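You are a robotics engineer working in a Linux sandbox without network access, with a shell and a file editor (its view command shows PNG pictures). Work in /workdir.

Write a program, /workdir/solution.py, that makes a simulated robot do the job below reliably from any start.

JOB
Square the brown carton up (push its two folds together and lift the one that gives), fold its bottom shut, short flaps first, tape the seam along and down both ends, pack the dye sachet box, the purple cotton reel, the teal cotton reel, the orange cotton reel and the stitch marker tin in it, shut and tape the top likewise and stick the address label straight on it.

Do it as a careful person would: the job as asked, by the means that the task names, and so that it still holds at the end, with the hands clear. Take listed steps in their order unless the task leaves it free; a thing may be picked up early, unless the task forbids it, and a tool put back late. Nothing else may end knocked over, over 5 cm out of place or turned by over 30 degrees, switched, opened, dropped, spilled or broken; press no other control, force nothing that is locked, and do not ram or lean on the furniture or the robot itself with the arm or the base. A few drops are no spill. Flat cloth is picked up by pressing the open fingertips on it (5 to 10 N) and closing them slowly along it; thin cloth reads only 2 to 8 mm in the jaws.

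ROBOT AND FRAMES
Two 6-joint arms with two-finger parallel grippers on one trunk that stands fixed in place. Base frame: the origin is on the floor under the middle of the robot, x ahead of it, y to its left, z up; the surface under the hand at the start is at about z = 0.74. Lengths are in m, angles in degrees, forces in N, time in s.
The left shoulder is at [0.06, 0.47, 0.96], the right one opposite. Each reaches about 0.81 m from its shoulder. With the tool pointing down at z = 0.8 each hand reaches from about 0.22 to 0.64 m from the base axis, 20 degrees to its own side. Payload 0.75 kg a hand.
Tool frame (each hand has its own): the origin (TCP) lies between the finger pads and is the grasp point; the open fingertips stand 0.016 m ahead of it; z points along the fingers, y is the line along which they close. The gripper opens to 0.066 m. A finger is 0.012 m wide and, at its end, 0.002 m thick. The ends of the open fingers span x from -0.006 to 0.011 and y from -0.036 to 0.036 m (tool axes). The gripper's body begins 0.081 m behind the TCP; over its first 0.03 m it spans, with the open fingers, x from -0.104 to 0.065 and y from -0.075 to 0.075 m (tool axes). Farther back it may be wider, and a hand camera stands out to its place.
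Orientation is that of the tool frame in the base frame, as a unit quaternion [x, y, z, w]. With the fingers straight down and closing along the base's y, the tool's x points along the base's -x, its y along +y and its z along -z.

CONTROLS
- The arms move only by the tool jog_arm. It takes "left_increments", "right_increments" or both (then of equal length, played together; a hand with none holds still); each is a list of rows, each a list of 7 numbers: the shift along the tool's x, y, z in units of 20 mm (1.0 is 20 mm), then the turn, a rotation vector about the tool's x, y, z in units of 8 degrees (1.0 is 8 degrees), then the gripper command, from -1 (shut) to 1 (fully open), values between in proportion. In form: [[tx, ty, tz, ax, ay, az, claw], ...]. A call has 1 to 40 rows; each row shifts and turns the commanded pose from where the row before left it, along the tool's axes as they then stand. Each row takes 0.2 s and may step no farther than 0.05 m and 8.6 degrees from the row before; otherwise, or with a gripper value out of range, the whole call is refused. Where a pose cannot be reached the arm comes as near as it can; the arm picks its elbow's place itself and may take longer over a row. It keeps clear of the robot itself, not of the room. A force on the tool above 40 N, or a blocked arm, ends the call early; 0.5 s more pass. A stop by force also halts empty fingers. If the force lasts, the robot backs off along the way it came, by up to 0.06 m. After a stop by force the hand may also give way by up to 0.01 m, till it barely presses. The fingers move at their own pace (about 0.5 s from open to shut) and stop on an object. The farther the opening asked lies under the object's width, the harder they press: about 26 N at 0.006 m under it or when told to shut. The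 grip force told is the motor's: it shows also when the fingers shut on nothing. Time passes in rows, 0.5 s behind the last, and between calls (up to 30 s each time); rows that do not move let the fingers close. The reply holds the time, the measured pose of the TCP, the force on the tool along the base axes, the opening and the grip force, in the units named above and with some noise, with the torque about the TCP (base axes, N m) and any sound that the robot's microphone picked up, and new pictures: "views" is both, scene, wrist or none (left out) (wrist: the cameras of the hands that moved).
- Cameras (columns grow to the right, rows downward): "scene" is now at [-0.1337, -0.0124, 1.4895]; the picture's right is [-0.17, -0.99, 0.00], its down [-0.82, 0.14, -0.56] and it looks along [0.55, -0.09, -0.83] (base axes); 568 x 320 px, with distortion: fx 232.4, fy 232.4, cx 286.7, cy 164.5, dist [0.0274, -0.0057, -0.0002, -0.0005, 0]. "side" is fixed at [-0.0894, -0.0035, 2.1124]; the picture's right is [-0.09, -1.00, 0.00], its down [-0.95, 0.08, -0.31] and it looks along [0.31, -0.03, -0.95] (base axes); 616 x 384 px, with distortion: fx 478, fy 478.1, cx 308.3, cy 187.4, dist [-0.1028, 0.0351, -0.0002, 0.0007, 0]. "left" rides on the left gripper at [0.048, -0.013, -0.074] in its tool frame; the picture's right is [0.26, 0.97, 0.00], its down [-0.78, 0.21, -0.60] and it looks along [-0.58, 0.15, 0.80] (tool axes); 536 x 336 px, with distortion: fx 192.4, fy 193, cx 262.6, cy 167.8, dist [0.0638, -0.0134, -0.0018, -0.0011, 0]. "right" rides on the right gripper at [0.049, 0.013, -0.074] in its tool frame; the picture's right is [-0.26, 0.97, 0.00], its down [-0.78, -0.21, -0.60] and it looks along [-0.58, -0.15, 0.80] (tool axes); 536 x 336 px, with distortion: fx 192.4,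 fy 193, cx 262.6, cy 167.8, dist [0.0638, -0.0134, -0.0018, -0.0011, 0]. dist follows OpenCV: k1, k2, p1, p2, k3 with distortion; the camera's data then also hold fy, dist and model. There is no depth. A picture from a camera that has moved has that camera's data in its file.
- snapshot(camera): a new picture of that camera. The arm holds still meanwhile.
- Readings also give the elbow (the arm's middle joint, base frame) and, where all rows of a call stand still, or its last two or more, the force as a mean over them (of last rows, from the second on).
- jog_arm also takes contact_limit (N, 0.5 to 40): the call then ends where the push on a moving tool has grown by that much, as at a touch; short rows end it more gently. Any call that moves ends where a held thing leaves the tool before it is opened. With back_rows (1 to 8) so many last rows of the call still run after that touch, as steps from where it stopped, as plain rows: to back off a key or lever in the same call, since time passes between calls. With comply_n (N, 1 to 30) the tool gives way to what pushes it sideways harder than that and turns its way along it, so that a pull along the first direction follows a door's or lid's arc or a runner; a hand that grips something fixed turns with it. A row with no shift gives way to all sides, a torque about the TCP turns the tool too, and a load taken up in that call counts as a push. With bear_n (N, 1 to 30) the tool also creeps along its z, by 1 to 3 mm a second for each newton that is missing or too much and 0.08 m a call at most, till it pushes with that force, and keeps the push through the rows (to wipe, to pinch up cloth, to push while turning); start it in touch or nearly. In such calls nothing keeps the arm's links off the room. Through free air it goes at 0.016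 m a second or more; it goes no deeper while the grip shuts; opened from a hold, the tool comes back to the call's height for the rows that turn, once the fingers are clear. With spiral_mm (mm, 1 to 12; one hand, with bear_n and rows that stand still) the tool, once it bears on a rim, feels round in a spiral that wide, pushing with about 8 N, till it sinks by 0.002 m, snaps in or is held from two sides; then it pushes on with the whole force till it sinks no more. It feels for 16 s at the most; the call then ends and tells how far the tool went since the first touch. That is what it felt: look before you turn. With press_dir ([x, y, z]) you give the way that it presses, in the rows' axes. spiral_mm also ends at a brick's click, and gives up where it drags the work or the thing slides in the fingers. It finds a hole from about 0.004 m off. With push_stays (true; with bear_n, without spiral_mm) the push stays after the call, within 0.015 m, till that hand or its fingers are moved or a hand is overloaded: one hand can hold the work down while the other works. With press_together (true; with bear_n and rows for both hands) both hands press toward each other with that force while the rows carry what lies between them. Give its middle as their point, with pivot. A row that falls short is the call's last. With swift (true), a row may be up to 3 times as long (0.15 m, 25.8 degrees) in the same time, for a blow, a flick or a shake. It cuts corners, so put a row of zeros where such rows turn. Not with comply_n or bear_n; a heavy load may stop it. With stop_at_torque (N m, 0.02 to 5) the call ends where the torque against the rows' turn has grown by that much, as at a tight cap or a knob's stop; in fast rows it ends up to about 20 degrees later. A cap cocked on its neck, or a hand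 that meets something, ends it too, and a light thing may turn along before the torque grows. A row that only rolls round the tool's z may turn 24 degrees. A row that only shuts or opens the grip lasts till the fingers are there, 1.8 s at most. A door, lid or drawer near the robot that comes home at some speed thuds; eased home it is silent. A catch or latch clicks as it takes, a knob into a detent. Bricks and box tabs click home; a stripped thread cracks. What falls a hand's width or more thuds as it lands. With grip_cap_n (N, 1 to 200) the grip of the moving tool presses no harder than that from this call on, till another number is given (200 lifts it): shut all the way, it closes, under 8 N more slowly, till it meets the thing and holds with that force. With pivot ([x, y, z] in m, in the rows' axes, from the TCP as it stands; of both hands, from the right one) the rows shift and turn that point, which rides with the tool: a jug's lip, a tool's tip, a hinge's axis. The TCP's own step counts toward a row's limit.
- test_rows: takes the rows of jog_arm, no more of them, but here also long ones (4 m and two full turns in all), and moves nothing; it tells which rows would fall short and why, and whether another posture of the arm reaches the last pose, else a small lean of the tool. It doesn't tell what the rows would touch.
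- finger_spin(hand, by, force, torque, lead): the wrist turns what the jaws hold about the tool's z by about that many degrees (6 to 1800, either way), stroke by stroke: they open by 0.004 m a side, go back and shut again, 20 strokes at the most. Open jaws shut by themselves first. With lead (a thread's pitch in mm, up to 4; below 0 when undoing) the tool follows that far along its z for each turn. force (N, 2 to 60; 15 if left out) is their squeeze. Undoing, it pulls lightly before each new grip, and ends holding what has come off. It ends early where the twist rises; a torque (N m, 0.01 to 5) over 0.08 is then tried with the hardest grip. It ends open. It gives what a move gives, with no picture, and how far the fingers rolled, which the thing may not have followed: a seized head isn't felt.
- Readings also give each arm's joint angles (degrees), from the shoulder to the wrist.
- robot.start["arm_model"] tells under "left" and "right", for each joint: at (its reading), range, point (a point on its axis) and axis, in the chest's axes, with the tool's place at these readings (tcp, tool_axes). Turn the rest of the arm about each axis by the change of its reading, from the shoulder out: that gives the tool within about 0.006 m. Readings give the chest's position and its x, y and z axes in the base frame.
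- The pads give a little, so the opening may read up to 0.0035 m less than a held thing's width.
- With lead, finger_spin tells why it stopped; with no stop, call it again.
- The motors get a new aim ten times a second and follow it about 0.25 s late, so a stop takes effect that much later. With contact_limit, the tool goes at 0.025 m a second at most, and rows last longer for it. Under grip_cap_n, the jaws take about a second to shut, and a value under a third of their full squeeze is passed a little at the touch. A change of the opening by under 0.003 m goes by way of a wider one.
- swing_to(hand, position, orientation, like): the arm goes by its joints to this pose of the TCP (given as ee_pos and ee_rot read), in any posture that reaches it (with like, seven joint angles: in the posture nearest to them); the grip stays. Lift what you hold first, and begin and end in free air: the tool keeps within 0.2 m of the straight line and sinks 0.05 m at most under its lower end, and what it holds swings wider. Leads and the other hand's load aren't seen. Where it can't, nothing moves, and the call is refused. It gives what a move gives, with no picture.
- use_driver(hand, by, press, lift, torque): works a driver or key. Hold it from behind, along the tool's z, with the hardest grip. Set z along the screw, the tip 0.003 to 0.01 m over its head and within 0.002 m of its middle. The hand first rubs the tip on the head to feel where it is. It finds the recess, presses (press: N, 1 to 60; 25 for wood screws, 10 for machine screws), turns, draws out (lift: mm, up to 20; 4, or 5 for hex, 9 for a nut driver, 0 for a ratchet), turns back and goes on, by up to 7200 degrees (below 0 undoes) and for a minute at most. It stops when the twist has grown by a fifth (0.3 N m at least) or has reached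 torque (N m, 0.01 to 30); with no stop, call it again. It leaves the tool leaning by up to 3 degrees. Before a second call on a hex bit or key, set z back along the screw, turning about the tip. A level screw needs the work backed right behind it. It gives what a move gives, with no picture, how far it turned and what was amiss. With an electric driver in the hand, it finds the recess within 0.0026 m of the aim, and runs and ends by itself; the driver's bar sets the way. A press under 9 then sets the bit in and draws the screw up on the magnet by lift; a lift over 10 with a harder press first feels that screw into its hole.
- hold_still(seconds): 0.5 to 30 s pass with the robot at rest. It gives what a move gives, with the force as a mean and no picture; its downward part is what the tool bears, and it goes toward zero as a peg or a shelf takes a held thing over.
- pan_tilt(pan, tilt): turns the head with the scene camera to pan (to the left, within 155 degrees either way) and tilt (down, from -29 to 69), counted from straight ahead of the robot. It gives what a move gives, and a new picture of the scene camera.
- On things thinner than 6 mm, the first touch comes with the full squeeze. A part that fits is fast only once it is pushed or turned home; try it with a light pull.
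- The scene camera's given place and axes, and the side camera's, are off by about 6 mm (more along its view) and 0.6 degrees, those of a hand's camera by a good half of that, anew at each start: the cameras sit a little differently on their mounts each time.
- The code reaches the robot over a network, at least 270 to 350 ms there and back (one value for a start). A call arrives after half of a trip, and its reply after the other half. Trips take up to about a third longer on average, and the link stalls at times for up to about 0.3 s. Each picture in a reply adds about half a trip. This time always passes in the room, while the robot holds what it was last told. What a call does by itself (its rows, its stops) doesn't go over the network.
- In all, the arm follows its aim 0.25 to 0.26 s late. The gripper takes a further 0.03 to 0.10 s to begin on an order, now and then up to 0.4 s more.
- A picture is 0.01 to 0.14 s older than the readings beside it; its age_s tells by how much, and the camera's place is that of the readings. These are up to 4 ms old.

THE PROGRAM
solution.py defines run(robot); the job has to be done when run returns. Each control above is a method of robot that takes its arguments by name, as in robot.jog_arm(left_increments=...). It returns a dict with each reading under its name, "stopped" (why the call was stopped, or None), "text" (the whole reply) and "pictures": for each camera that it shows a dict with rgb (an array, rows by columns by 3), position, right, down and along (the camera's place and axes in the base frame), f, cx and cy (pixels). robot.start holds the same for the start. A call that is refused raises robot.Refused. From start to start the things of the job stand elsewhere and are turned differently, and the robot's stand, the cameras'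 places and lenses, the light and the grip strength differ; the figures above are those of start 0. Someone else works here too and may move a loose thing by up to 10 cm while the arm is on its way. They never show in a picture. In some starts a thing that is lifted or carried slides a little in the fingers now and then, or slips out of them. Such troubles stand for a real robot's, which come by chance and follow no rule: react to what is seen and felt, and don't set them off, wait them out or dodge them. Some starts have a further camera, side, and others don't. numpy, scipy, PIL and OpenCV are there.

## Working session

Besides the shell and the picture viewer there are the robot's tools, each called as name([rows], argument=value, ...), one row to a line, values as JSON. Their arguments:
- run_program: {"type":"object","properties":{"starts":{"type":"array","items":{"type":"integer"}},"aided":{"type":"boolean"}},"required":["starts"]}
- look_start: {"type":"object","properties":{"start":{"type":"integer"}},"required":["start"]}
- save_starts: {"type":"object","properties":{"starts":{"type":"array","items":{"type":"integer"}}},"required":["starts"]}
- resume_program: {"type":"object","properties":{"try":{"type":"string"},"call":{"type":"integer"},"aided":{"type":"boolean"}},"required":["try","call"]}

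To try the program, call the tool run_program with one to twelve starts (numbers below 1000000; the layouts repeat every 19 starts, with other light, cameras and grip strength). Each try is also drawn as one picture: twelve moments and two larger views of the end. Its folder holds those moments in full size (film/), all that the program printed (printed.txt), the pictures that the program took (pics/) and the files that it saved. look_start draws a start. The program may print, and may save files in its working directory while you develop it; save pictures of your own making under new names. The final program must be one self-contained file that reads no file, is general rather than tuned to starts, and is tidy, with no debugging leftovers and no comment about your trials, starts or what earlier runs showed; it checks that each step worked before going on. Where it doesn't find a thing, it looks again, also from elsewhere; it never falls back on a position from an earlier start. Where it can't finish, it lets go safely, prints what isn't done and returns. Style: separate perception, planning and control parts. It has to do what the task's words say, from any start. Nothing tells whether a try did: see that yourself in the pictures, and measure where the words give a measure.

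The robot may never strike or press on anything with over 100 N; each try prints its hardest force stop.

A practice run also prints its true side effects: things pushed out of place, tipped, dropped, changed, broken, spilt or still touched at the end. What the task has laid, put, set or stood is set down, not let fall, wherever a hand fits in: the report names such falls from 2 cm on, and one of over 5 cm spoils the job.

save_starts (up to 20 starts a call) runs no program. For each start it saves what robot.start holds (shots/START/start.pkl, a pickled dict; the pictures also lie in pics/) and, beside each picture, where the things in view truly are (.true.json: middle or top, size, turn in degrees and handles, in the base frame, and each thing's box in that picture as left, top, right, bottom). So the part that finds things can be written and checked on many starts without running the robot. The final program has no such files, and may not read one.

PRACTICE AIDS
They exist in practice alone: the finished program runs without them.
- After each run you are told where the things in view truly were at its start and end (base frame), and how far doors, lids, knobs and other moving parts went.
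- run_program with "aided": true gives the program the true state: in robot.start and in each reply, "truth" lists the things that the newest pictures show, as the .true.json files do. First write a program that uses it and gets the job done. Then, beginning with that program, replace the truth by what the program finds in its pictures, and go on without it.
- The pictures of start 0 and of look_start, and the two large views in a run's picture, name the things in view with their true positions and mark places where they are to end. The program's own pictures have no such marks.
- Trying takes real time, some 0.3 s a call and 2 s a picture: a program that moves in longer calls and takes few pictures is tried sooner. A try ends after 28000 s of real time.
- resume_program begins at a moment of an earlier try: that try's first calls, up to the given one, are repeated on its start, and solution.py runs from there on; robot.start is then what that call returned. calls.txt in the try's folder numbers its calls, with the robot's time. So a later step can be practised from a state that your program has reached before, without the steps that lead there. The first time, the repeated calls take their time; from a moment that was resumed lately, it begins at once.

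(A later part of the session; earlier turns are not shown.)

```bash
cd /workdir; cat dev/src/4_control.py; cat dev/harness.py
```

```text
# ======================================================================================
# Control
# ======================================================================================

# The joints are soft: degrees by which they give way under the arm's own weight, under
# friction, and for each newton metre that the tool exerts.
SAG = np.array([0.0, 1.68, 1.8, 5.9, 1.14, 0.0])
FRICTION = np.array([0.16, 0.21, 0.17, 0.17, 0.14, 0.12])
LOAD_FRICTION = np.array([0.0, 0.97, 0.71, 0.0, 1.3, 0.0])
SOFTNESS = np.array([0.74, 0.2, 0.2, 0.7, 0.3, 4.0])

ROW_SHIFT, ROW_TURN, CALL_ROWS = 0.02, 8.0, 40
LONGEST_ROW = (0.048, 8.3)


def lever(axes, points, place, force):
    """The torque about each joint of a force at a place."""
    return np.sum(np.cross(place - points, force) * axes, axis=1)


class Hand:
    """One arm: where it is meant to be, and the command that brings its soft joints there.

    The offsets of its joints hold everywhere. The trim, found by its readings, and the bias,
    found by touch, hold for the work at hand.
    """

    def __init__(self, side):
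        self.side = side
        self.offsets = np.zeros(6)
        self.goal = None
        self.joints = None
        self.commanded = None
        self.sense = np.zeros(6)
        self.trim = np.zeros(6)
        self.bias = np.zeros(3)
        self.load = None

    def yield_of(self, joints, goal):
        """Degrees by which each joint stays behind its command, and its band of friction."""
        pose, axes, points = chain(self.side, joints)
        weight = (1.155 * lever(axes, points, points[2], -Z) * (np.arange(6) < 2)
                  + 0.064 * lever(axes, points, points[3], -Z)
                  + lever(axes, points, points[3] + 0.1 * pose[:3, 2], -Z))
        torque = lever(axes, points, apply(pose, goal.contact), goal.push)
        if self.load is not None:
            torque += lever(axes, points, apply(pose, self.load.centre), self.load.weight * Z)
        return SOFTNESS * torque - SAG * weight, FRICTION + LOAD_FRICTION * np.abs(weight)

    def command(self, goal):
        """Makes a goal the present one and returns the pose to command for it."""
        joints = joints_for(self.side, goal.pose)
        self.sense = np.clip(self.sense + 5 * (joints - self.joints), -1, 1)
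        self.goal, self.joints = goal, joints
        behind, friction = self.yield_of(joints, goal)
        return shift(*self.bias) @ tool_pose(self.side, joints - self.offsets + behind + self.sense * friction + self.trim)


class Arms:
    """Moves both arms along paths of goals, given in true base coordinates."""

    def __init__(self, robot):
        self.robot = robot
        self.reading = robot.start
        self.hands = {side: Hand(side) for side in SIDES}
        self.sounds = []
        for side, hand in self.hands.items():
            hand.goal = Goal(self.pose(side), opening=FULL_OPENING)
            self._adopt_reading(side)

    # ---- Readings

    def read_pose(self, side):
        pose = shift(*self.reading[f"{side}_ee_pos"])
        pose[:3, :3] = Rotation.from_quat(self.reading[f"{side}_ee_rot"]).as_matrix()
        return pose

    def pose(self, side):
        """Where the TCP truly is."""
        hand = self.hands[side]
        return shift(*-hand.bias) @ tool_pose(side, joints_for(side, self.read_pose(side)) + hand.offsets)

    def goal(self, side):
        return self.hands[side].goal

    def opening(self, side):
        return self.reading[f"{side}_opening"]

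    def slack(self):
        """How much nearer to the middle between them the hands are than their goals."""
        return (apart(*(self.goal(side).pose for side in SIDES))[0] - apart(*map(self.pose, SIDES))[0]) / 2

    def snapshot(self, camera):
        """A new picture, and the joint readings of the arm that carries its camera."""
        reply = self.robot.snapshot(camera=camera)
        joints = joints_for(camera, self.read_pose(camera)) if camera in SIDES else None
        return reply["pictures"][camera], joints

    # ---- Moves

    def turn_head(self, pan, tilt):
        self._call(self.robot.pan_tilt, pan=pan, tilt=tilt)

    def wait(self, seconds):
        self._call(self.robot.hold_still, seconds=seconds)

    def swing(self, side, pose):
        """Lets the robot find its own way through free air to a pose."""
        hand = self.hands[side]
        hand.joints, hand.sense, hand.trim = joints_for(side, pose), np.zeros(6), np.zeros(6)
        target = hand.command(Goal(pose, opening=hand.goal.opening))
        self._call(self.robot.swing_to, hand=side, position=origin(target).tolist(),
                   orientation=Rotation.from_matrix(target[:3, :3]).as_quat().tolist(),
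                   like=np.insert(hand.joints, 2, 0.0).tolist())
        hand.commanded = target

    def move(self, pace=BRISK, **paths):
        """Moves one hand or both in straight lines through the given goals or poses."""
        self._play(straight_rows({side: self.goal(side) for side in paths}, {side: goals_of(side, path) for side, path in paths.items()}, pace))

    def travel(self, obstacles, **poses):
        """Moves one hand or both by their joints, round the obstacles and a hand that stays."""
        for side, hand in self.hands.items():
            if side in poses:
                hand.trim, hand.bias = np.zeros(6), np.zeros(3)
            else:
                obstacles = obstacles + hand_bulk(hand.goal.pose) + (hand.load.bulk(hand.goal.pose) if hand.load else [])
        self._play({side: joint_rows(side, self.goal(side), within_reach(side, pose), obstacles, self.hands[side].load)
                    for side, pose in poses.items()})

    def grip(self, rows=4, **openings):
        self._play({side: [replace(self.goal(side), opening=opening)] * rows for side, opening in openings.items()})

    def settle(self, *sides):
        """Trims the commands of hands in free air until they read as being at their goals."""
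        for _ in range(3):
            off = [side for side in sides if apart(self.pose(side), self.goal(side).pose)[0] > 0.0025]
            if not off:
                return
            for side in off:
                hand = self.hands[side]
                error = np.clip(hand.joints - joints_for(side, self.pose(side)), -1.5, 1.5)
                hand.trim += error
                hand.sense = np.where(np.abs(error) > 0.12, np.sign(error), hand.sense)
            self._play({side: [self.goal(side)] * 2 for side in off})

    def touch(self, **goals):
        """Lowers the hands till they stop following, and takes their goals to be at that height."""
        for side in goals:
            self.hands[side].bias = 0.004 * Z
        self.move(GENTLE, **goals)
        free = list(goals)
        for _ in range(8):
            heights = {side: origin(self.read_pose(side))[2] for side in free}
            for side in free:
                self.hands[side].bias -= 0.0025 * Z
            self._play({side: [self.goal(side)] for side in free})
            free = [side for side in free if heights[side] - origin(self.read_pose(side))[2] > 0.001]
            if not free:
                break
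        else:
            raise Failure("the fingers did not meet what they were to touch")
        for side in goals:
            self.hands[side].bias += (origin(self.pose(side)) - origin(self.goal(side).pose))[2] * Z
        say("      touch", *(f"{side[0]} {1000 * self.hands[side].bias[2]:.1f}" for side in goals))  #DEV

    def _adopt_reading(self, side):
        """Takes the pose that a hand reads as its goal and command."""
        hand = self.hands[side]
        hand.bias = np.zeros(3)
        hand.goal = Goal(self.pose(side), opening=hand.goal.opening)
        hand.joints, hand.commanded = joints_for(side, hand.goal.pose), self.read_pose(side)
        hand.sense, hand.trim = np.zeros(6), np.zeros(6)

    def _call(self, control, **arguments):
        try:
            self.reading = control(**arguments)
        except self.robot.Refused as refusal:
            raise Unreachable(f"the robot refused a move ({refusal})") from refusal
        for line in self.reading["text"].splitlines():
            if line.startswith("heard:"):
                self.sounds += [sound.strip() for sound in line[len("heard:"):].split(",")]

    def _play(self, rows):
        """Plays one goal per row for each hand, split further where the robot's limits ask for it."""
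        for side, goals in rows.items():
            check_path(side, [goal.pose for goal in goals], self.hands[side].joints)
        increments = {side: [] for side in rows}
        for index in range(max(map(len, rows.values()))):
            goals = {side: path[min(index, len(path) - 1)] for side, path in rows.items()}
            spans = {side: (self.hands[side].commanded, self.hands[side].command(goal)) for side, goal in goals.items()}
            parts = int(max(np.max(np.divide(apart(*span), LONGEST_ROW)) for span in spans.values())) + 1
            for side, (start, end) in spans.items():
                stops = [blend(start, end, part / parts) for part in range(parts + 1)]
                for step in (inverse(a) @ b for a, b in itertools.pairwise(stops)):
                    claw = np.clip(2 * goals[side].opening / FULL_OPENING - 1, -1, 1)
                    increments[side].append([*origin(step) / ROW_SHIFT, *twist(step) / ROW_TURN, claw])
                self.hands[side].commanded = end
        for first in range(0, len(increments[next(iter(rows))]), CALL_ROWS):
            self._call(self.robot.jog_arm, **{f"{side}_increments": np.array(table[first:first + CALL_ROWS]).tolist()
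                                              for side, table in increments.items()})
            if self.reading["stopped"] or "out of reach" in self.reading["text"]:
                self._recover()

    def _recover(self):
        """After a move that ended early, makes both hands stay where they are."""
        reason = self.reading["stopped"] or "a pose was out of reach"
        for side in SIDES:
            self._adopt_reading(side)
        for side in SIDES:
            try:
                self.swing(side, self.goal(side).pose)
            except Unreachable:
                self._adopt_reading(side)
        raise Failure(reason.split(";")[0])


# ---- development harness (not part of the final program) ----
import pickle, base64, traceback, sys, time as _time, builtins
np.set_printoptions(precision=4, suppress=True, linewidth=220)
_LOG = open("log.txt", "w")
def say(*a):
    _LOG.write(" ".join(str(x) for x in a) + "\n"); _LOG.flush()
def _pack(o):
    if isinstance(o, (_Rec,)): return None
    if isinstance(o, dict): return {k: _pack(v) for k, v in o.items() if k != "pictures"}
    if isinstance(o, (list, tuple, set)): return type(o)(_pack(v) for v in o)
    if type(o).__name__ in globals() and hasattr(o, "__dict__"): return {"__c": type(o).__name__, "d": _pack(vars(o))}
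    return o
def _unpack(o):
    if isinstance(o, dict) and "__c" in o:
        x = object.__new__(globals()[o["__c"]]); x.__dict__.update(_unpack(o["d"])); return x
    if isinstance(o, dict): return {k: _unpack(v) for k, v in o.items()}
    if isinstance(o, (list, tuple, set)): return type(o)(_unpack(v) for v in o)
    return o
def _carton(T):
    o = [n[13:].replace(" flap", "").replace("bottom", "B").replace("top", "T").replace(" wall", "W").replace("front", "f").replace("back", "b").replace("left", "l").replace("right", "r").replace(" ", "") + "=%.0f" % t["now"] for n, t in T.items() if n.startswith("brown carton ") and "now" in t and abs(t["now"]) > 1.5]
    c, i = T.get("brown carton"), T.get("brown carton inside")
    return (f"in {i['top']} yaw {i['yaw']} " if i else "") + (f"tilt {c['tilt']} " if c else "") + " ".join(sorted(o))
class _Rec:
    def __init__(s, robot, n):
        s.robot, s.start, s.Refused, s.n, s.log, s.job, s.last = robot, robot.start, robot.Refused, n, [], None, robot.start
    def __getattr__(s, name):
        def call(**kw):
            if WATCH and name == "jog_arm": kw.setdefault("views", WATCH)
            s.n += 1
            try: r = getattr(s.robot, name)(**kw)
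            except s.Refused as e: say(s.n, "REFUSED", name, e); raise
            s.last = r
            f = sys._getframe(1); where = []
            while f and len(where) < 2:
                if not f.f_code.co_qualname.startswith(("Arms", "run", "_", "<")) and "<" not in f.f_code.co_name: where.append(f"{f.f_code.co_name}:{f.f_lineno}")
                f = f.f_back
            pics = {c: dict(p, rgb=cv2.imencode(".png", p["rgb"])[1].tobytes()) for c, p in (r.get("pictures") or {}).items()}
            job = s.job
            s.log.append(dict(n=s.n, name=name, where=where, r={k: v for k, v in r.items() if k != "pictures"}, pics=pics,
                              cal=job and _pack(job.calibration), goal=job and {h: _pack(job.arms.goal(h)) for h in SIDES}))
            if ("survey" in str(where) or where[0].startswith("travel") or name == "snapshot" and not WATCH) and not r.get("stopped") and "out of reach" not in r["text"]: return r
            line = f"{s.n} t{r.get('time_s',0):.0f} {where[0] if where else ''} {name[:4]}"
            if name == "snapshot": line += " " + kw["camera"]
            for h in SIDES:
                if job and (h + "_increments" in kw or kw.get("hand") == h):
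                    job.arms.reading = r; p, g = job.arms.pose(h), job.arms.goal(h).pose
                    line += f" | {h[0]} {np.round(origin(p), 3)} e{np.round((origin(p) - origin(g)) * 1000).astype(int)} r{apart(p, g)[1]:.1f}"
                    if job.arms.goal(h).push.any(): line += f" F{np.round(r[h + '_wrist_force']).astype(int)} T{length(r[h + '_wrist_torque']):.2f}"
                    if job.arms.goal(h).opening < 0.065: line += f" o{r[h + '_opening']:.4f}"
            say(line)
            for l in r["text"].split("\n"):
                if not l.startswith(("time_s", "left_", "right_", "chest", "head", "left joints", "right joints", "stops so")) and l.strip() and l not in ("stopped: None", "taken"): say("    TEXT", l[:200])
            T = {t["name"]: t for t in r.get("truth", [])}
            if pics and T and "survey" not in str(where) and _carton(T) not in ("", getattr(s, "_said", None)): s._said = _carton(T); say("      TRUE", s._said)
            return r
        call.__name__ = name
        return call
def print(*a):
    say("PRINT", *a); builtins.print(*a)
def run(robot):
    state = _unpack(pickle.loads(base64.b64decode(STATE))) if STATE else None
    rec = _Rec(robot, state["n"] if state else 0); marks = {}
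    if state:
        job = state["job"]; job.arms.robot = rec; job.arms.reading = robot.start
        for k, v in vars(Job(rec)).items(): job.__dict__.setdefault(k, v)
    else: job = Job(rec)
    rec.job = job
    try:
        for k, (name, step) in enumerate(job.steps() + [("end", lambda: None)]):
            if state and k < {n: i for i, (n, _) in enumerate(job.steps())}.get(state["name"], 1 if state["k"] < 3 else 99): continue
            marks[k] = dict(k=k, n=rec.n, name=name, job=_pack(job))
            if k >= STOP: break
            say(f"== {k} {name} (call {rec.n})"); job.persist(step, TRIES)
        if "extra" in globals():
            extra(job); marks[99] = dict(k=99, n=rec.n, name="extra", job=_pack(job))
    except Exception as e:
        say("EXC", type(e).__name__, str(e)[:130], "@", " ".join(f"{x.name}:{x.lineno}" for x in traceback.extract_tb(e.__traceback__)[2:]))
    finally:
        pickle.dump(dict(log=rec.log, marks=marks, job=_pack(job)), open("log.pkl", "wb"))
def gun_state(job):
    if not job.arms.robot.start.get("truth"): return say("   >>", job.arms.sounds)
    job.look("right"); g = {t["name"]: t for t in job.arms.robot.last.get("truth", [])}.get("red tape gun")
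    if not g: return say("   >>", job.arms.sounds)
    d = np.array(g["handles"][0]) - g["centre"]; G0 = job.arms.pose("right") @ inverse(job.gun_grip)
    def res(x):
        G = spin(x) @ G0
        return np.r_[(G[:3, :3] @ [-0.0934, -0.017, 0] - d) * 1000, np.degrees(np.arccos(np.clip(G[2, 2], -1, 1))) - g["tilt"], wrap(heading(G) - g["yaw"]) * np.hypot(G[0, 0], G[1, 0]) * 0.5]
    G = spin(least_squares(res, np.zeros(3) + 0.1).x) @ G0; G[:3, 3] = np.array(g["centre"])
    i = {t["name"]: t for t in job.arms.robot.last.get("truth", [])}.get("brown carton inside")
    L = inverse(job.carton.rim) @ G; B = inverse(job.carton.rim) @ G0
    say("   >> roller", np.round(apply(L, GUN_ROLLER) * 1000).astype(int), "believed", np.round(apply(B, GUN_ROLLER) * 1000).astype(int), "lean %.0f" % np.degrees(np.arctan2(L[0, 0], -L[2, 0])), job.arms.sounds)
```

```bash
cd /workdir; sed -n 1,420p dev/src/3_planning.py
```

```text
# ======================================================================================
# Planning
# ======================================================================================

# The longest step and the largest turn of one row.
BRISK, STEADY, CAREFUL, GENTLE = (0.035, 7.0), (0.015, 5.0), (0.01, 3.0), (0.006, 3.0)
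DOWN = aimed((0, 0, 0), -Z, -X)
HOVER = 0.11
HOME = {side: shift(0.3, 0.58 * OUTWARD[side], 1.06) @ DOWN for side in SIDES}


@dataclass(frozen=True)
class Goal:
    """A TCP pose, the force to exert there at a point of the tool frame, and the opening.

    An opening of None keeps the one before.
    """
    pose: np.ndarray
    push: np.ndarray = field(default_factory=lambda: np.zeros(3))
    contact: np.ndarray = field(default_factory=lambda: np.zeros(3))
    opening: float | None = None

    def within(self, frame):
        """The goal in the base frame, if it is given in this frame."""
        return replace(self, pose=frame @ self.pose, push=frame[:3, :3] @ self.push)


@dataclass(frozen=True)
class Load:
    """A held thing: its weight, and its centre and outline in the tool frame."""
    weight: float
    centre: np.ndarray
    points: np.ndarray

    def bulk(self, pose):
        """Small blocks on the outline, with the tool at a pose."""
        return [Box(pose @ shift(*point), np.full(3, 0.012)) for point in self.points]


# ---- Paths ---------------------------------------------------------------------------

def path_margin(side, poses):
    """The least joint margin along a path; negative also where a joint would have to wrap round."""
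    joints = np.array([joints_for(side, pose) for pose in poses])
    if len(joints) > 1 and np.abs(np.diff(joints, axis=0)).max() > 180:
        return -180.0
    return min(joint_margin(row) for row in joints)


def check_path(side, poses, start_joints):
    """Raises unless the arm can follow the poses; it may come back from beyond its range."""
    allowed = min(0.0, joint_margin(start_joints) - 1)
    if path_margin(side, poses) < allowed or np.abs(joints_for(side, poses[0]) - start_joints).max() > 180:
        raise Unreachable(f"the {side} arm cannot reach {np.round(origin(poses[-1]), 2)}")


def goals_of(side, path):
    """A goal or a pose, or a list of them, as a list of goals."""
    goals = [goal if isinstance(goal, Goal) else Goal(goal) for goal in (path if isinstance(path, list) else [path])]
    return [replace(goal, pose=within_reach(side, goal.pose)) for goal in goals]


def straight_rows(starts, paths, pace):
    """One goal per row along straight lines; the hands pass their goals together."""
    rows = {side: [] for side in paths}
    now = dict(starts)
    for index in range(max(map(len, paths.values()))):
        ends = {}
        for side, path in paths.items():
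            end = path[min(index, len(path) - 1)]
            ends[side] = replace(end, opening=now[side].opening) if end.opening is None else end
        count = int(max(max(*np.divide(apart(now[side].pose, end.pose), pace), length(end.push - now[side].push) / 3)
                        for side, end in ends.items())) + 1
        for side, end in ends.items():
            start = now[side]
            rows[side] += [replace(end, pose=blend(start.pose, end.pose, share),
                                   push=start.push + share * (end.push - start.push),
                                   contact=end.contact if end.push.any() else start.contact)
                           for share in np.arange(1, count + 1) / count]
        now = ends
    return rows


def clearance(points, obstacles):
    return min(box.distance(points).min() for box in obstacles)


DETOURS = sorted(grid((0, -15, 15, -35, 35), (0, -8, -16, -28, -42, 12), (0, -15, 15, 35), (0,), (0, -30, 30), (0,)),
                 key=lambda detour: length(detour * (1, 1, 1, 1, 0.6, 1)))


def joint_path(side, first, last, obstacles, outline):
    """Joint angles from first to last, with the least detour that keeps the arm off the obstacles."""
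    def room(joints):
        points = arm_points(side, joints, outline)
        return np.array([box.distance(points).min() for box in obstacles])

    shares = np.linspace(0, 1, 8 + int(np.abs(last - first).max() / 8))[:, None]
    wanted = np.minimum(0.035, np.minimum(room(first) + 0.06 * shares, room(last) + 0.06 * (1 - shares)) - 0.006)
    low, high = np.min([JOINT_RANGE[0] + (0, 0, 12, 0, 0, 0), first, last], axis=0), np.max([JOINT_RANGE[1], first, last], axis=0)
    best, least = None, 0.025
    order = list(range(1, len(shares) - 1))
    for detour in DETOURS:
        path = np.clip(first + shares * (last - first) + np.minimum(1, 4 * np.minimum(shares, 1 - shares)) * detour, low, high)
        lack = 0.0
        for index in list(order):
            lack = max(lack, np.max(wanted[index] - room(path[index])))
            if lack >= least:
                order.sort(key=lambda other: abs(other - index))
                break
        else:
            best, least = path, lack - 0.002
            if least <= 0:
                break
    if best is None:
        raise Unreachable(f"the {side} arm has no free way to {np.round(origin(tool_pose(side, last)), 2)}")
    say("      lack", round(least + 0.002, 3)) if least > 0.005 else None  #DEV
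    return best


def joint_rows(side, start, pose, obstacles, load=None):
    """One goal per row along a free way in the joints' space."""
    outline = hand_points() if load is None else np.vstack([hand_points(), load.points])
    path = joint_path(side, joints_for(side, start.pose), joints_for(side, pose), obstacles, outline)
    poses = [tool_pose(side, joints) for joints in path]
    times = np.cumsum([0] + [np.max(np.divide(apart(a, b), BRISK)) for a, b in itertools.pairwise(poses)])
    ticks = np.linspace(0, times[-1], int(times[-1]) + 2)[1:-1]
    rows = np.column_stack([np.interp(ticks, times, column) for column in path.T])
    return [Goal(step, opening=start.opening) for step in [tool_pose(side, joints) for joints in rows] + [pose]]


def viewpoint(side, eye, target, roll):
    """The TCP pose with the hand's camera at eye, looking at target, rolled about that line."""
    sight = aimed(eye, np.asarray(target) - eye, X + 0.01 * Y) @ turn(Z, roll)
    return sight @ inverse(aimed(CAMERA_PLACE[side], CAMERA_AXIS[side], -X))


def calibration_poses(side, target, count=8):
    """Poses that see the target from postures as different as may be, in an order with short ways."""
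    poses = []
    for x, y, z, roll in grid((0.2, 0.28, 0.36), (-0.06, 0.04, 0.14, 0.24), (0.98, 1.06), range(0, 360, 30)):
        pose = viewpoint(side, np.array([x, target[1] + y * OUTWARD[side], z]), target, roll)
        hand, joints = apply(pose, hand_points()), joints_for(side, pose)
        easy = joint_margin(joints) > 12 and joints[2] < 135 and abs(joints[3]) < 110
        if easy and hand[:, 2].min() > 0.89 and hand[:, 0].max() < 0.5:
            poses.append(pose)
    if len(poses) < count:
        raise Unreachable(f"the {side} hand cannot look at the carton")
    joints = np.array([joints_for(side, pose) for pose in poses]) * (1, 1, 1, 1, 1, 0.5)
    home = joints_for(side, HOME[side]) * (1, 1, 1, 1, 1, 0.5)
    chosen = [np.argmin(length(joints - home))]
    while len(chosen) < count:
        chosen.append(np.argmax(length(joints[:, None] - joints[chosen]).min(axis=1)))
    order = min(itertools.permutations(chosen),
                key=lambda way: np.abs(np.diff([home, *joints[list(way)], home], axis=0)).max(axis=1).sum())
    return [poses[index] for index in order]


def lookout(side, target, eyes, obstacles, near=None):
    """The pose nearest to near that sees the target from the first of the eyes that allows one."""
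    near = joints_for(side, HOME[side] if near is None else near)
    for eye in eyes:
        poses = [viewpoint(side, np.array(eye, float), target, roll) for roll in range(0, 360, 15)]
        poses = [pose for pose in poses if joint_margin(joints_for(side, pose)) > 3
                 and clearance(apply(pose, hand_points()), obstacles) > 0.02]
        if poses:
            return min(poses, key=lambda pose: length(joints_for(side, pose) - near))
    raise Unreachable(f"the {side} hand cannot look at {np.round(target, 2)}")


# ---- Handling the carton with both hands ---------------------------------------------
# The left hand works at the carton's -x end, the right one at its +x end.

def both(goal_at, stages):
    """A path for each hand: goal_at(end, *stage) for all stages, where end is -1 or 1."""
    return {side: [goal_at(-OUTWARD[side], *stage) for stage in stages] for side in SIDES}


def between(first, second, count):
    return [blend(first, second, share) for share in np.arange(1, count + 1) / count]


def edge_goal(point, inward, tilt, push):
    """The open fingertips side by side, tilted from straight down towards inward; level, they end on the point."""
    edge = np.array([FINGER_WIDTH / 2 * (1 if tilt > 90 else -1), 0, FINGERTIP])
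    point = point - edge[0] * Z
    pose = aimed(point, sin(tilt) * inward - cos(tilt) * Z, -cos(tilt) * inward - sin(tilt) * Z) @ shift(*-edge)
    return Goal(pose, push, edge, FULL_OPENING)


def press_goal(frame, point, inward, lean, force):
    """The open fingertips side by side on something level."""
    pose = fingertips(point + FINGER_WIDTH / 2 * sin(lean) * Z, sin(lean) * inward - cos(lean) * Z, -inward)
    return Goal(pose, -force * Z, FINGERTIP * Z, FULL_OPENING).within(frame)


def flat_pull(middle, goal):
    """Where shut fingers press on the flat carton to draw a frame on its middle towards a goal, and the motion to expect.

    Drawn off its middle it turns as it goes. The turn comes first; a later pull can make up for the way.
    """
    wanted, weight, gyration = inverse(middle) @ goal, 0.3, 0.112
    points = grid(np.linspace(-0.11, 0.11, 23), np.linspace(-0.04, 0.04, 17), (0,))
    turning = np.cross(Z, points) / gyration**2
    lack, ease = np.radians(heading(wanted)) - turning @ origin(wanted), weight**-2 + length(turning)**2
    best = np.argmin(np.abs(lack) / np.sqrt(ease) + 0.02 * length(points))
    way = origin(wanted) + turning[best] * lack[best] / ease[best]
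    return middle @ shift(*points[best]), middle @ placed(*way, np.degrees(turning[best] @ way)) @ inverse(middle)


def sliding_goals(start, goal, above, opening):
    """The right hand comes from above, presses on the carton and draws a frame on its top from start to goal.

    Returns the goals of the approach, the touch, the drag and the way up.
    """
    def goal_at(frame, height, force, drag=0.0):
        press = press_goal(frame, height * Z, -X, 14, force)
        return replace(press, push=press.push + drag * unit(origin(goal) - origin(start)), opening=opening)

    return ([goal_at(start, above, 0), goal_at(start, 0.015, 0)], [goal_at(start, 0, 0)],
            [goal_at(start, 0, 10), goal_at(start, 0, 10, 5), goal_at(goal, 0, 10, 5), goal_at(goal, 0, 10), goal_at(goal, 0.012, 0)],
            [goal_at(goal, above, 0)])


def fold_goals(bed, stages):
    """Holds the two outer folds of the lying tube.

    A stage gives the skew, how far the lower long wall is raised about the fold that stays on the
    table, the left hand's tilt, the squeeze, and how far the hands stay out from and above the folds.
    The left hand bears on the table; the right one stays nearly upright, or its fold would slide up the fingers.
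    """
    def goal_at(end, skew, raised, tilt, force, gap=0.0, lift=0.0):
        pivot = np.array([HALF_LENGTH - CARD, 0, CARD])
        folds = {-1: pivot + 2 * (HALF_LENGTH - CARD) * (sin(raised) * Z - cos(raised) * X),
                 1: pivot + 2 * (HALF_WIDTH - CARD) * (sin(skew - raised) * Z + cos(skew - raised) * X)}
        if end > 0:
            tilt, above = np.interp(skew, (50, 135), (14, 25)), np.interp(skew, (20, 50), (-0.003, -0.005))
        else:
            above = np.interp(tilt, (45, 85), (0, 0.005))
        point = folds[end] + end * gap * X + (lift + above) * Z
        point[2] = max(point[2], FINGER_WIDTH * sin(tilt) + lift) - FINGER_WIDTH / 2
        weight = (2 + 0.2 * force) * Z * (end < 0 and raised == 0 and gap <= 0)
        return edge_goal(point, -end * X, tilt, force * unit(folds[-end] - folds[end]) - weight).within(bed)
    return both(goal_at, stages)


def unfolding(skew):
    """The stages that come down beside the folds, touch the table, squeeze, and open the tube from a skew.

    Card springs back, so they go well beyond square.
    """
    tilt = np.interp(skew, (20, 35, 50, 85), (14, 20, 30, 45))
    bend = [(10, 0, 14, 12, -0.002), (10, 0, 14, 19, -0.002), (20, 0, 14, 14), (35, 0, 20, 9), (50, 0, 30, 6),
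            (75, 8, 50, 4), (100, 26, 75, 3), (130, 43, 90, 3), (139, 47, 90, 2)]
    return ([(0, 0, tilt, 0, 0.015, lift) for lift in (0.06, 0.009)], [(0, 0, tilt, 0, 0.015)],
            [(skew, 0, tilt, 0, 0.012), (skew, 0, tilt, 0, -0.003), (skew, 0, tilt, np.interp(skew, (20, 75), (12, 4)), -0.003)],
            [stage for stage in bend if stage[0] > skew + 5])


FOLD_LEAVE = [(115, 24, 75, 2), (98, 4, 52, 1), (85, 0, 45, 0, 0.012, 0.01), (85, 0, 45, 0, 0.03, 0.06)]


def wall_goals(stages, slack=0.0):
    """Presses the half-open fingertips on the middles of both short walls, which are felt to lie slack farther in.

    A stage gives the frame in the tube's middle, the hands' tilt in it, their squeeze and their gap.
    """
    def goal_at(end, frame, tilt, force, gap=0.0):
        return replace(edge_goal(end * (HALF_LENGTH + gap - slack) * X, -end * X, tilt, -end * force * X), opening=0.036).within(frame)
    return both(goal_at, stages)


def turning_over(start, goal, tilts, roll, force):
    """Takes the tube by its short walls, rolls it in the air and sets it down.

    Start and goal are the frames of the grip, with the hands' tilts in them. Returns the stages
    of five parts: approach, squeeze, lift and roll, lower, let go.
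    """
    unrolled = shift(*np.array([0.34, goal[1, 3], 0.98]) - origin(goal)) @ goal @ turn(X, roll)
    approach = [(shift(z=0.05) @ start, tilts[0], 0, 0.03), (start, tilts[0], 0, 0.015)]
    squeeze = [(start, tilts[0], 0), (start, tilts[0], force), (shift(z=0.02) @ start, tilts[0], force)]
    lifted = shift(z=0.1) @ start
    carry = [(frame, tilts[0], force) for frame in [lifted] + between(lifted, unrolled, 6)]
    carry += [(unrolled @ turn(X, -angle), 90, force) for angle in np.linspace(0, roll, 7)]
    lower = [(shift(z=height) @ goal, tilts[1], force) for height in (0.07, 0.015)]
    release = [(goal, tilts[1], force), (goal, tilts[1], 0), (goal, tilts[1], 0, 0.03), (shift(z=0.06) @ goal, tilts[1], 0, 0.045)]
    return approach, squeeze, carry, lower, release


def standing_up(lying, standing):
    """The open tube shears easily, so it is squeezed lightly, and along a line that tends to square it."""
    grip = turn(X, -90) @ turn(Y, (lying.skew - 90) / 8)
    return turning_over(lying.pose @ grip, standing.pose @ grip, (65, 90), 90, 6)


def turning_upright(bottom_up, upright):
    return turning_over(bottom_up.pose @ shift(z=-0.012), upright.pose @ shift(z=0.012) @ turn(X, 180), (50, 130), 180, 12)


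PINCH_OPENING = 0.058


def short_flap_goals(stages):
    """Straddles both short walls from above.

    A stage gives the rim's frame, how far the middle between the fingertips is inside of and above
    the flap's hinge, and the opening.
    """
    def goal_at(end, rim, inside, height, opening):
        point = (end * (HALF_LENGTH - CARD - inside), 0.01, height)
        return Goal(fingertips(point, sin(10) * Y - cos(10) * Z, -Y), opening=opening).within(rim)
    return both(goal_at, stages)


def short_flap_fold(rim):
    """The inner fingers sweep the flaps in and down; pinched flat to the walls, they stay folded.

    Returns the stages of the approach, the sweep and the pinch.
    """
    sweep = [(-0.03, 0.04), (0, 0.04), (0.02, 0.034), (0.034, 0.018), (0.04, -0.002), (0.032, -0.027)]
    return ([(rim, -0.075, height, PINCH_OPENING) for height in (0.09, 0.04)],
            [(rim, inside - PINCH_OPENING / 2, height, PINCH_OPENING) for inside, height in sweep],
            [(rim, 0.002, -0.027, opening) for opening in (0.05, 0.04, 0.03, 0.02, 0.01, 0, 0, 0)])


def short_flap_carry(rim, goal):
    """Returns the stages that carry the pinched carton to another rim frame, and that let it go there."""
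    lifted = [shift(z=0.015) @ frame for frame in [rim] + between(rim, goal, 10)]
    return ([(frame, 0.002, -0.027, 0) for frame in lifted + [goal]],
            [(goal, 0.002, -0.027, opening) for opening in (0.033, 0.05, 0.05)] + [(goal, 0.002, 0.03, 0.05), (goal, -0.06, 0.04, 0.05)])


FLAP_REACH = 0.057


def long_flap_place(inward, angle, reach):
    """A point in the middle plane of a long flap, and the way that it goes when the flap is folded in."""
    hinge = -(HALF_WIDTH - CARD / 2) * inward - CARD / 2 * Z
    return hinge + reach * (cos(angle) * Z + sin(angle) * inward), cos(angle) * inward - sin(angle) * Z


def long_flap_goals(rim, stages):
    """Pushes both long flaps in with the open fingertips: the left hand the one at +y.

    A stage gives the flaps' angle, the force on them, and how far the fingertips stay off the flaps
    and beyond their usual place on them.
    """
    def goal_at(end, angle, force, gap=0.0, beyond=0.0):
        point, normal = long_flap_place(end * Y, angle, FLAP_REACH + beyond)
        lean = 44 - 12 * end
        pose = fingertips(point - (0.0055 + gap) * normal + 0.6 * end * beyond * X, sin(lean) * end * Y - cos(lean) * Z, -end * Y)
        return Goal(pose, force * normal, FINGERTIP * Z, FULL_OPENING).within(rim)
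    return both(goal_at, stages)


def spreading_goals(rim, stages):
    """Pushes both long flaps out with the shut fingertips, the left hand the one at -y; the stages are as above."""
    def goal_at(end, angle, force, gap=0.0, beyond=0.0):
        point, normal = long_flap_place(-end * Y, angle, FLAP_REACH + beyond)
        pose = fingertips(point + (0.0055 + gap) * normal, -0.2 * end * Y - 0.45 * end * X - Z, -end * Y)
        return Goal(pose, -force * normal, FINGERTIP * Z, 0.0).within(rim)
    return both(goal_at, stages)


def creasing_force(angle, rest=0.0):
    """What it takes to bend a long flap from where it rests to an angle."""
    return 0.008 * min(abs(angle - rest), 8 + 0.39 * abs(angle)) / FLAP_REACH


def long_flap_fold(start):
    """The stages of the approach to flaps that stand at the start angle, of the fold, and of the way back."""
    return ([(start, 0, 0.04, 0.05), (start, 0, 0.02)],
            [(angle, creasing_force(angle, start)) for angle in np.linspace(start, 90, 14)],
            [(angle, creasing_force(max(angle, 45), 45)) for angle in range(83, 20, -10)] + [(20, 0, 0.05, 0.04)])


SPREAD = -37


def long_flap_spread():
    """The like stages for bending the upright flaps out, to make room for the hand that packs."""
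    return ([(0, 0, 0.01, 0.06), (0, 0, 0.01, 0.008)],
            [(angle, creasing_force(angle), 0, 0.008 * (1 + angle / 80)) for angle in np.linspace(0, -80, 11)],
            [(angle, creasing_force(min(angle, -42), -42)) for angle in range(-72, -20, 10)] + [(-22, 0, 0, 0.06)])


# ---- Picking and packing -------------------------------------------------------------

# Where each thing goes: along and across the carton from its middle, the height of what it stands on, and
# the hand's turn and tilt. All keep to the middle, since the short flaps sweep through the ends when they are folded.
SLOTS = {"dye sachet box": (-0.029, -0.031, 0.005, -90, -16), "purple cotton reel": (0.026, -0.043, 0.005, -90, -20),
         "teal cotton reel": (0.022, 0.012, 0.005, 68, -10), "orange cotton reel": (-0.022, 0.043, 0.005, 108, -20),
         "stitch marker tin": (0.0, 0.0275, 0.006 + REEL[2], 90, -12)}
ITEM_LOAD = Load(0.3, np.zeros(3), grid((-0.04, 0.04), (-0.025, 0.025), (0.04,)))


def item_grip(name, tilt):
    """The TCP's pose in a thing's frame: from above, across its width, tilted about the line between the fingers."""
    return shift(z=max(ITEMS[name][2] - 0.018, 0.01)) @ DOWN @ turn(Y, tilt) @ shift(z=-FINGERTIP)


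def hover(pose):
    """Where the hand's camera has a thing in view before it is taken."""
    return pose @ shift(z=-HOVER)


def wide_enough(name):
    """The opening with which the fingers go round a thing."""
    return min(ITEMS[name][1] + 0.016, FULL_OPENING)


def grasp_ease(side, pose, opening, obstacles):
    """1 or more where a hand has room enough to come, take a thing and lift it; negative where it cannot."""
    margin = path_margin(side, [hover(pose), pose, shift(z=0.06) @ pose])
    if margin < 0:
        return margin
    hand = hand_points(opening)
    passed = np.vstack([apply(step, hand) for step in (pose, pose @ shift(z=-0.03), hover(pose), shift(z=0.03) @ pose, shift(z=0.06) @ pose)])
```

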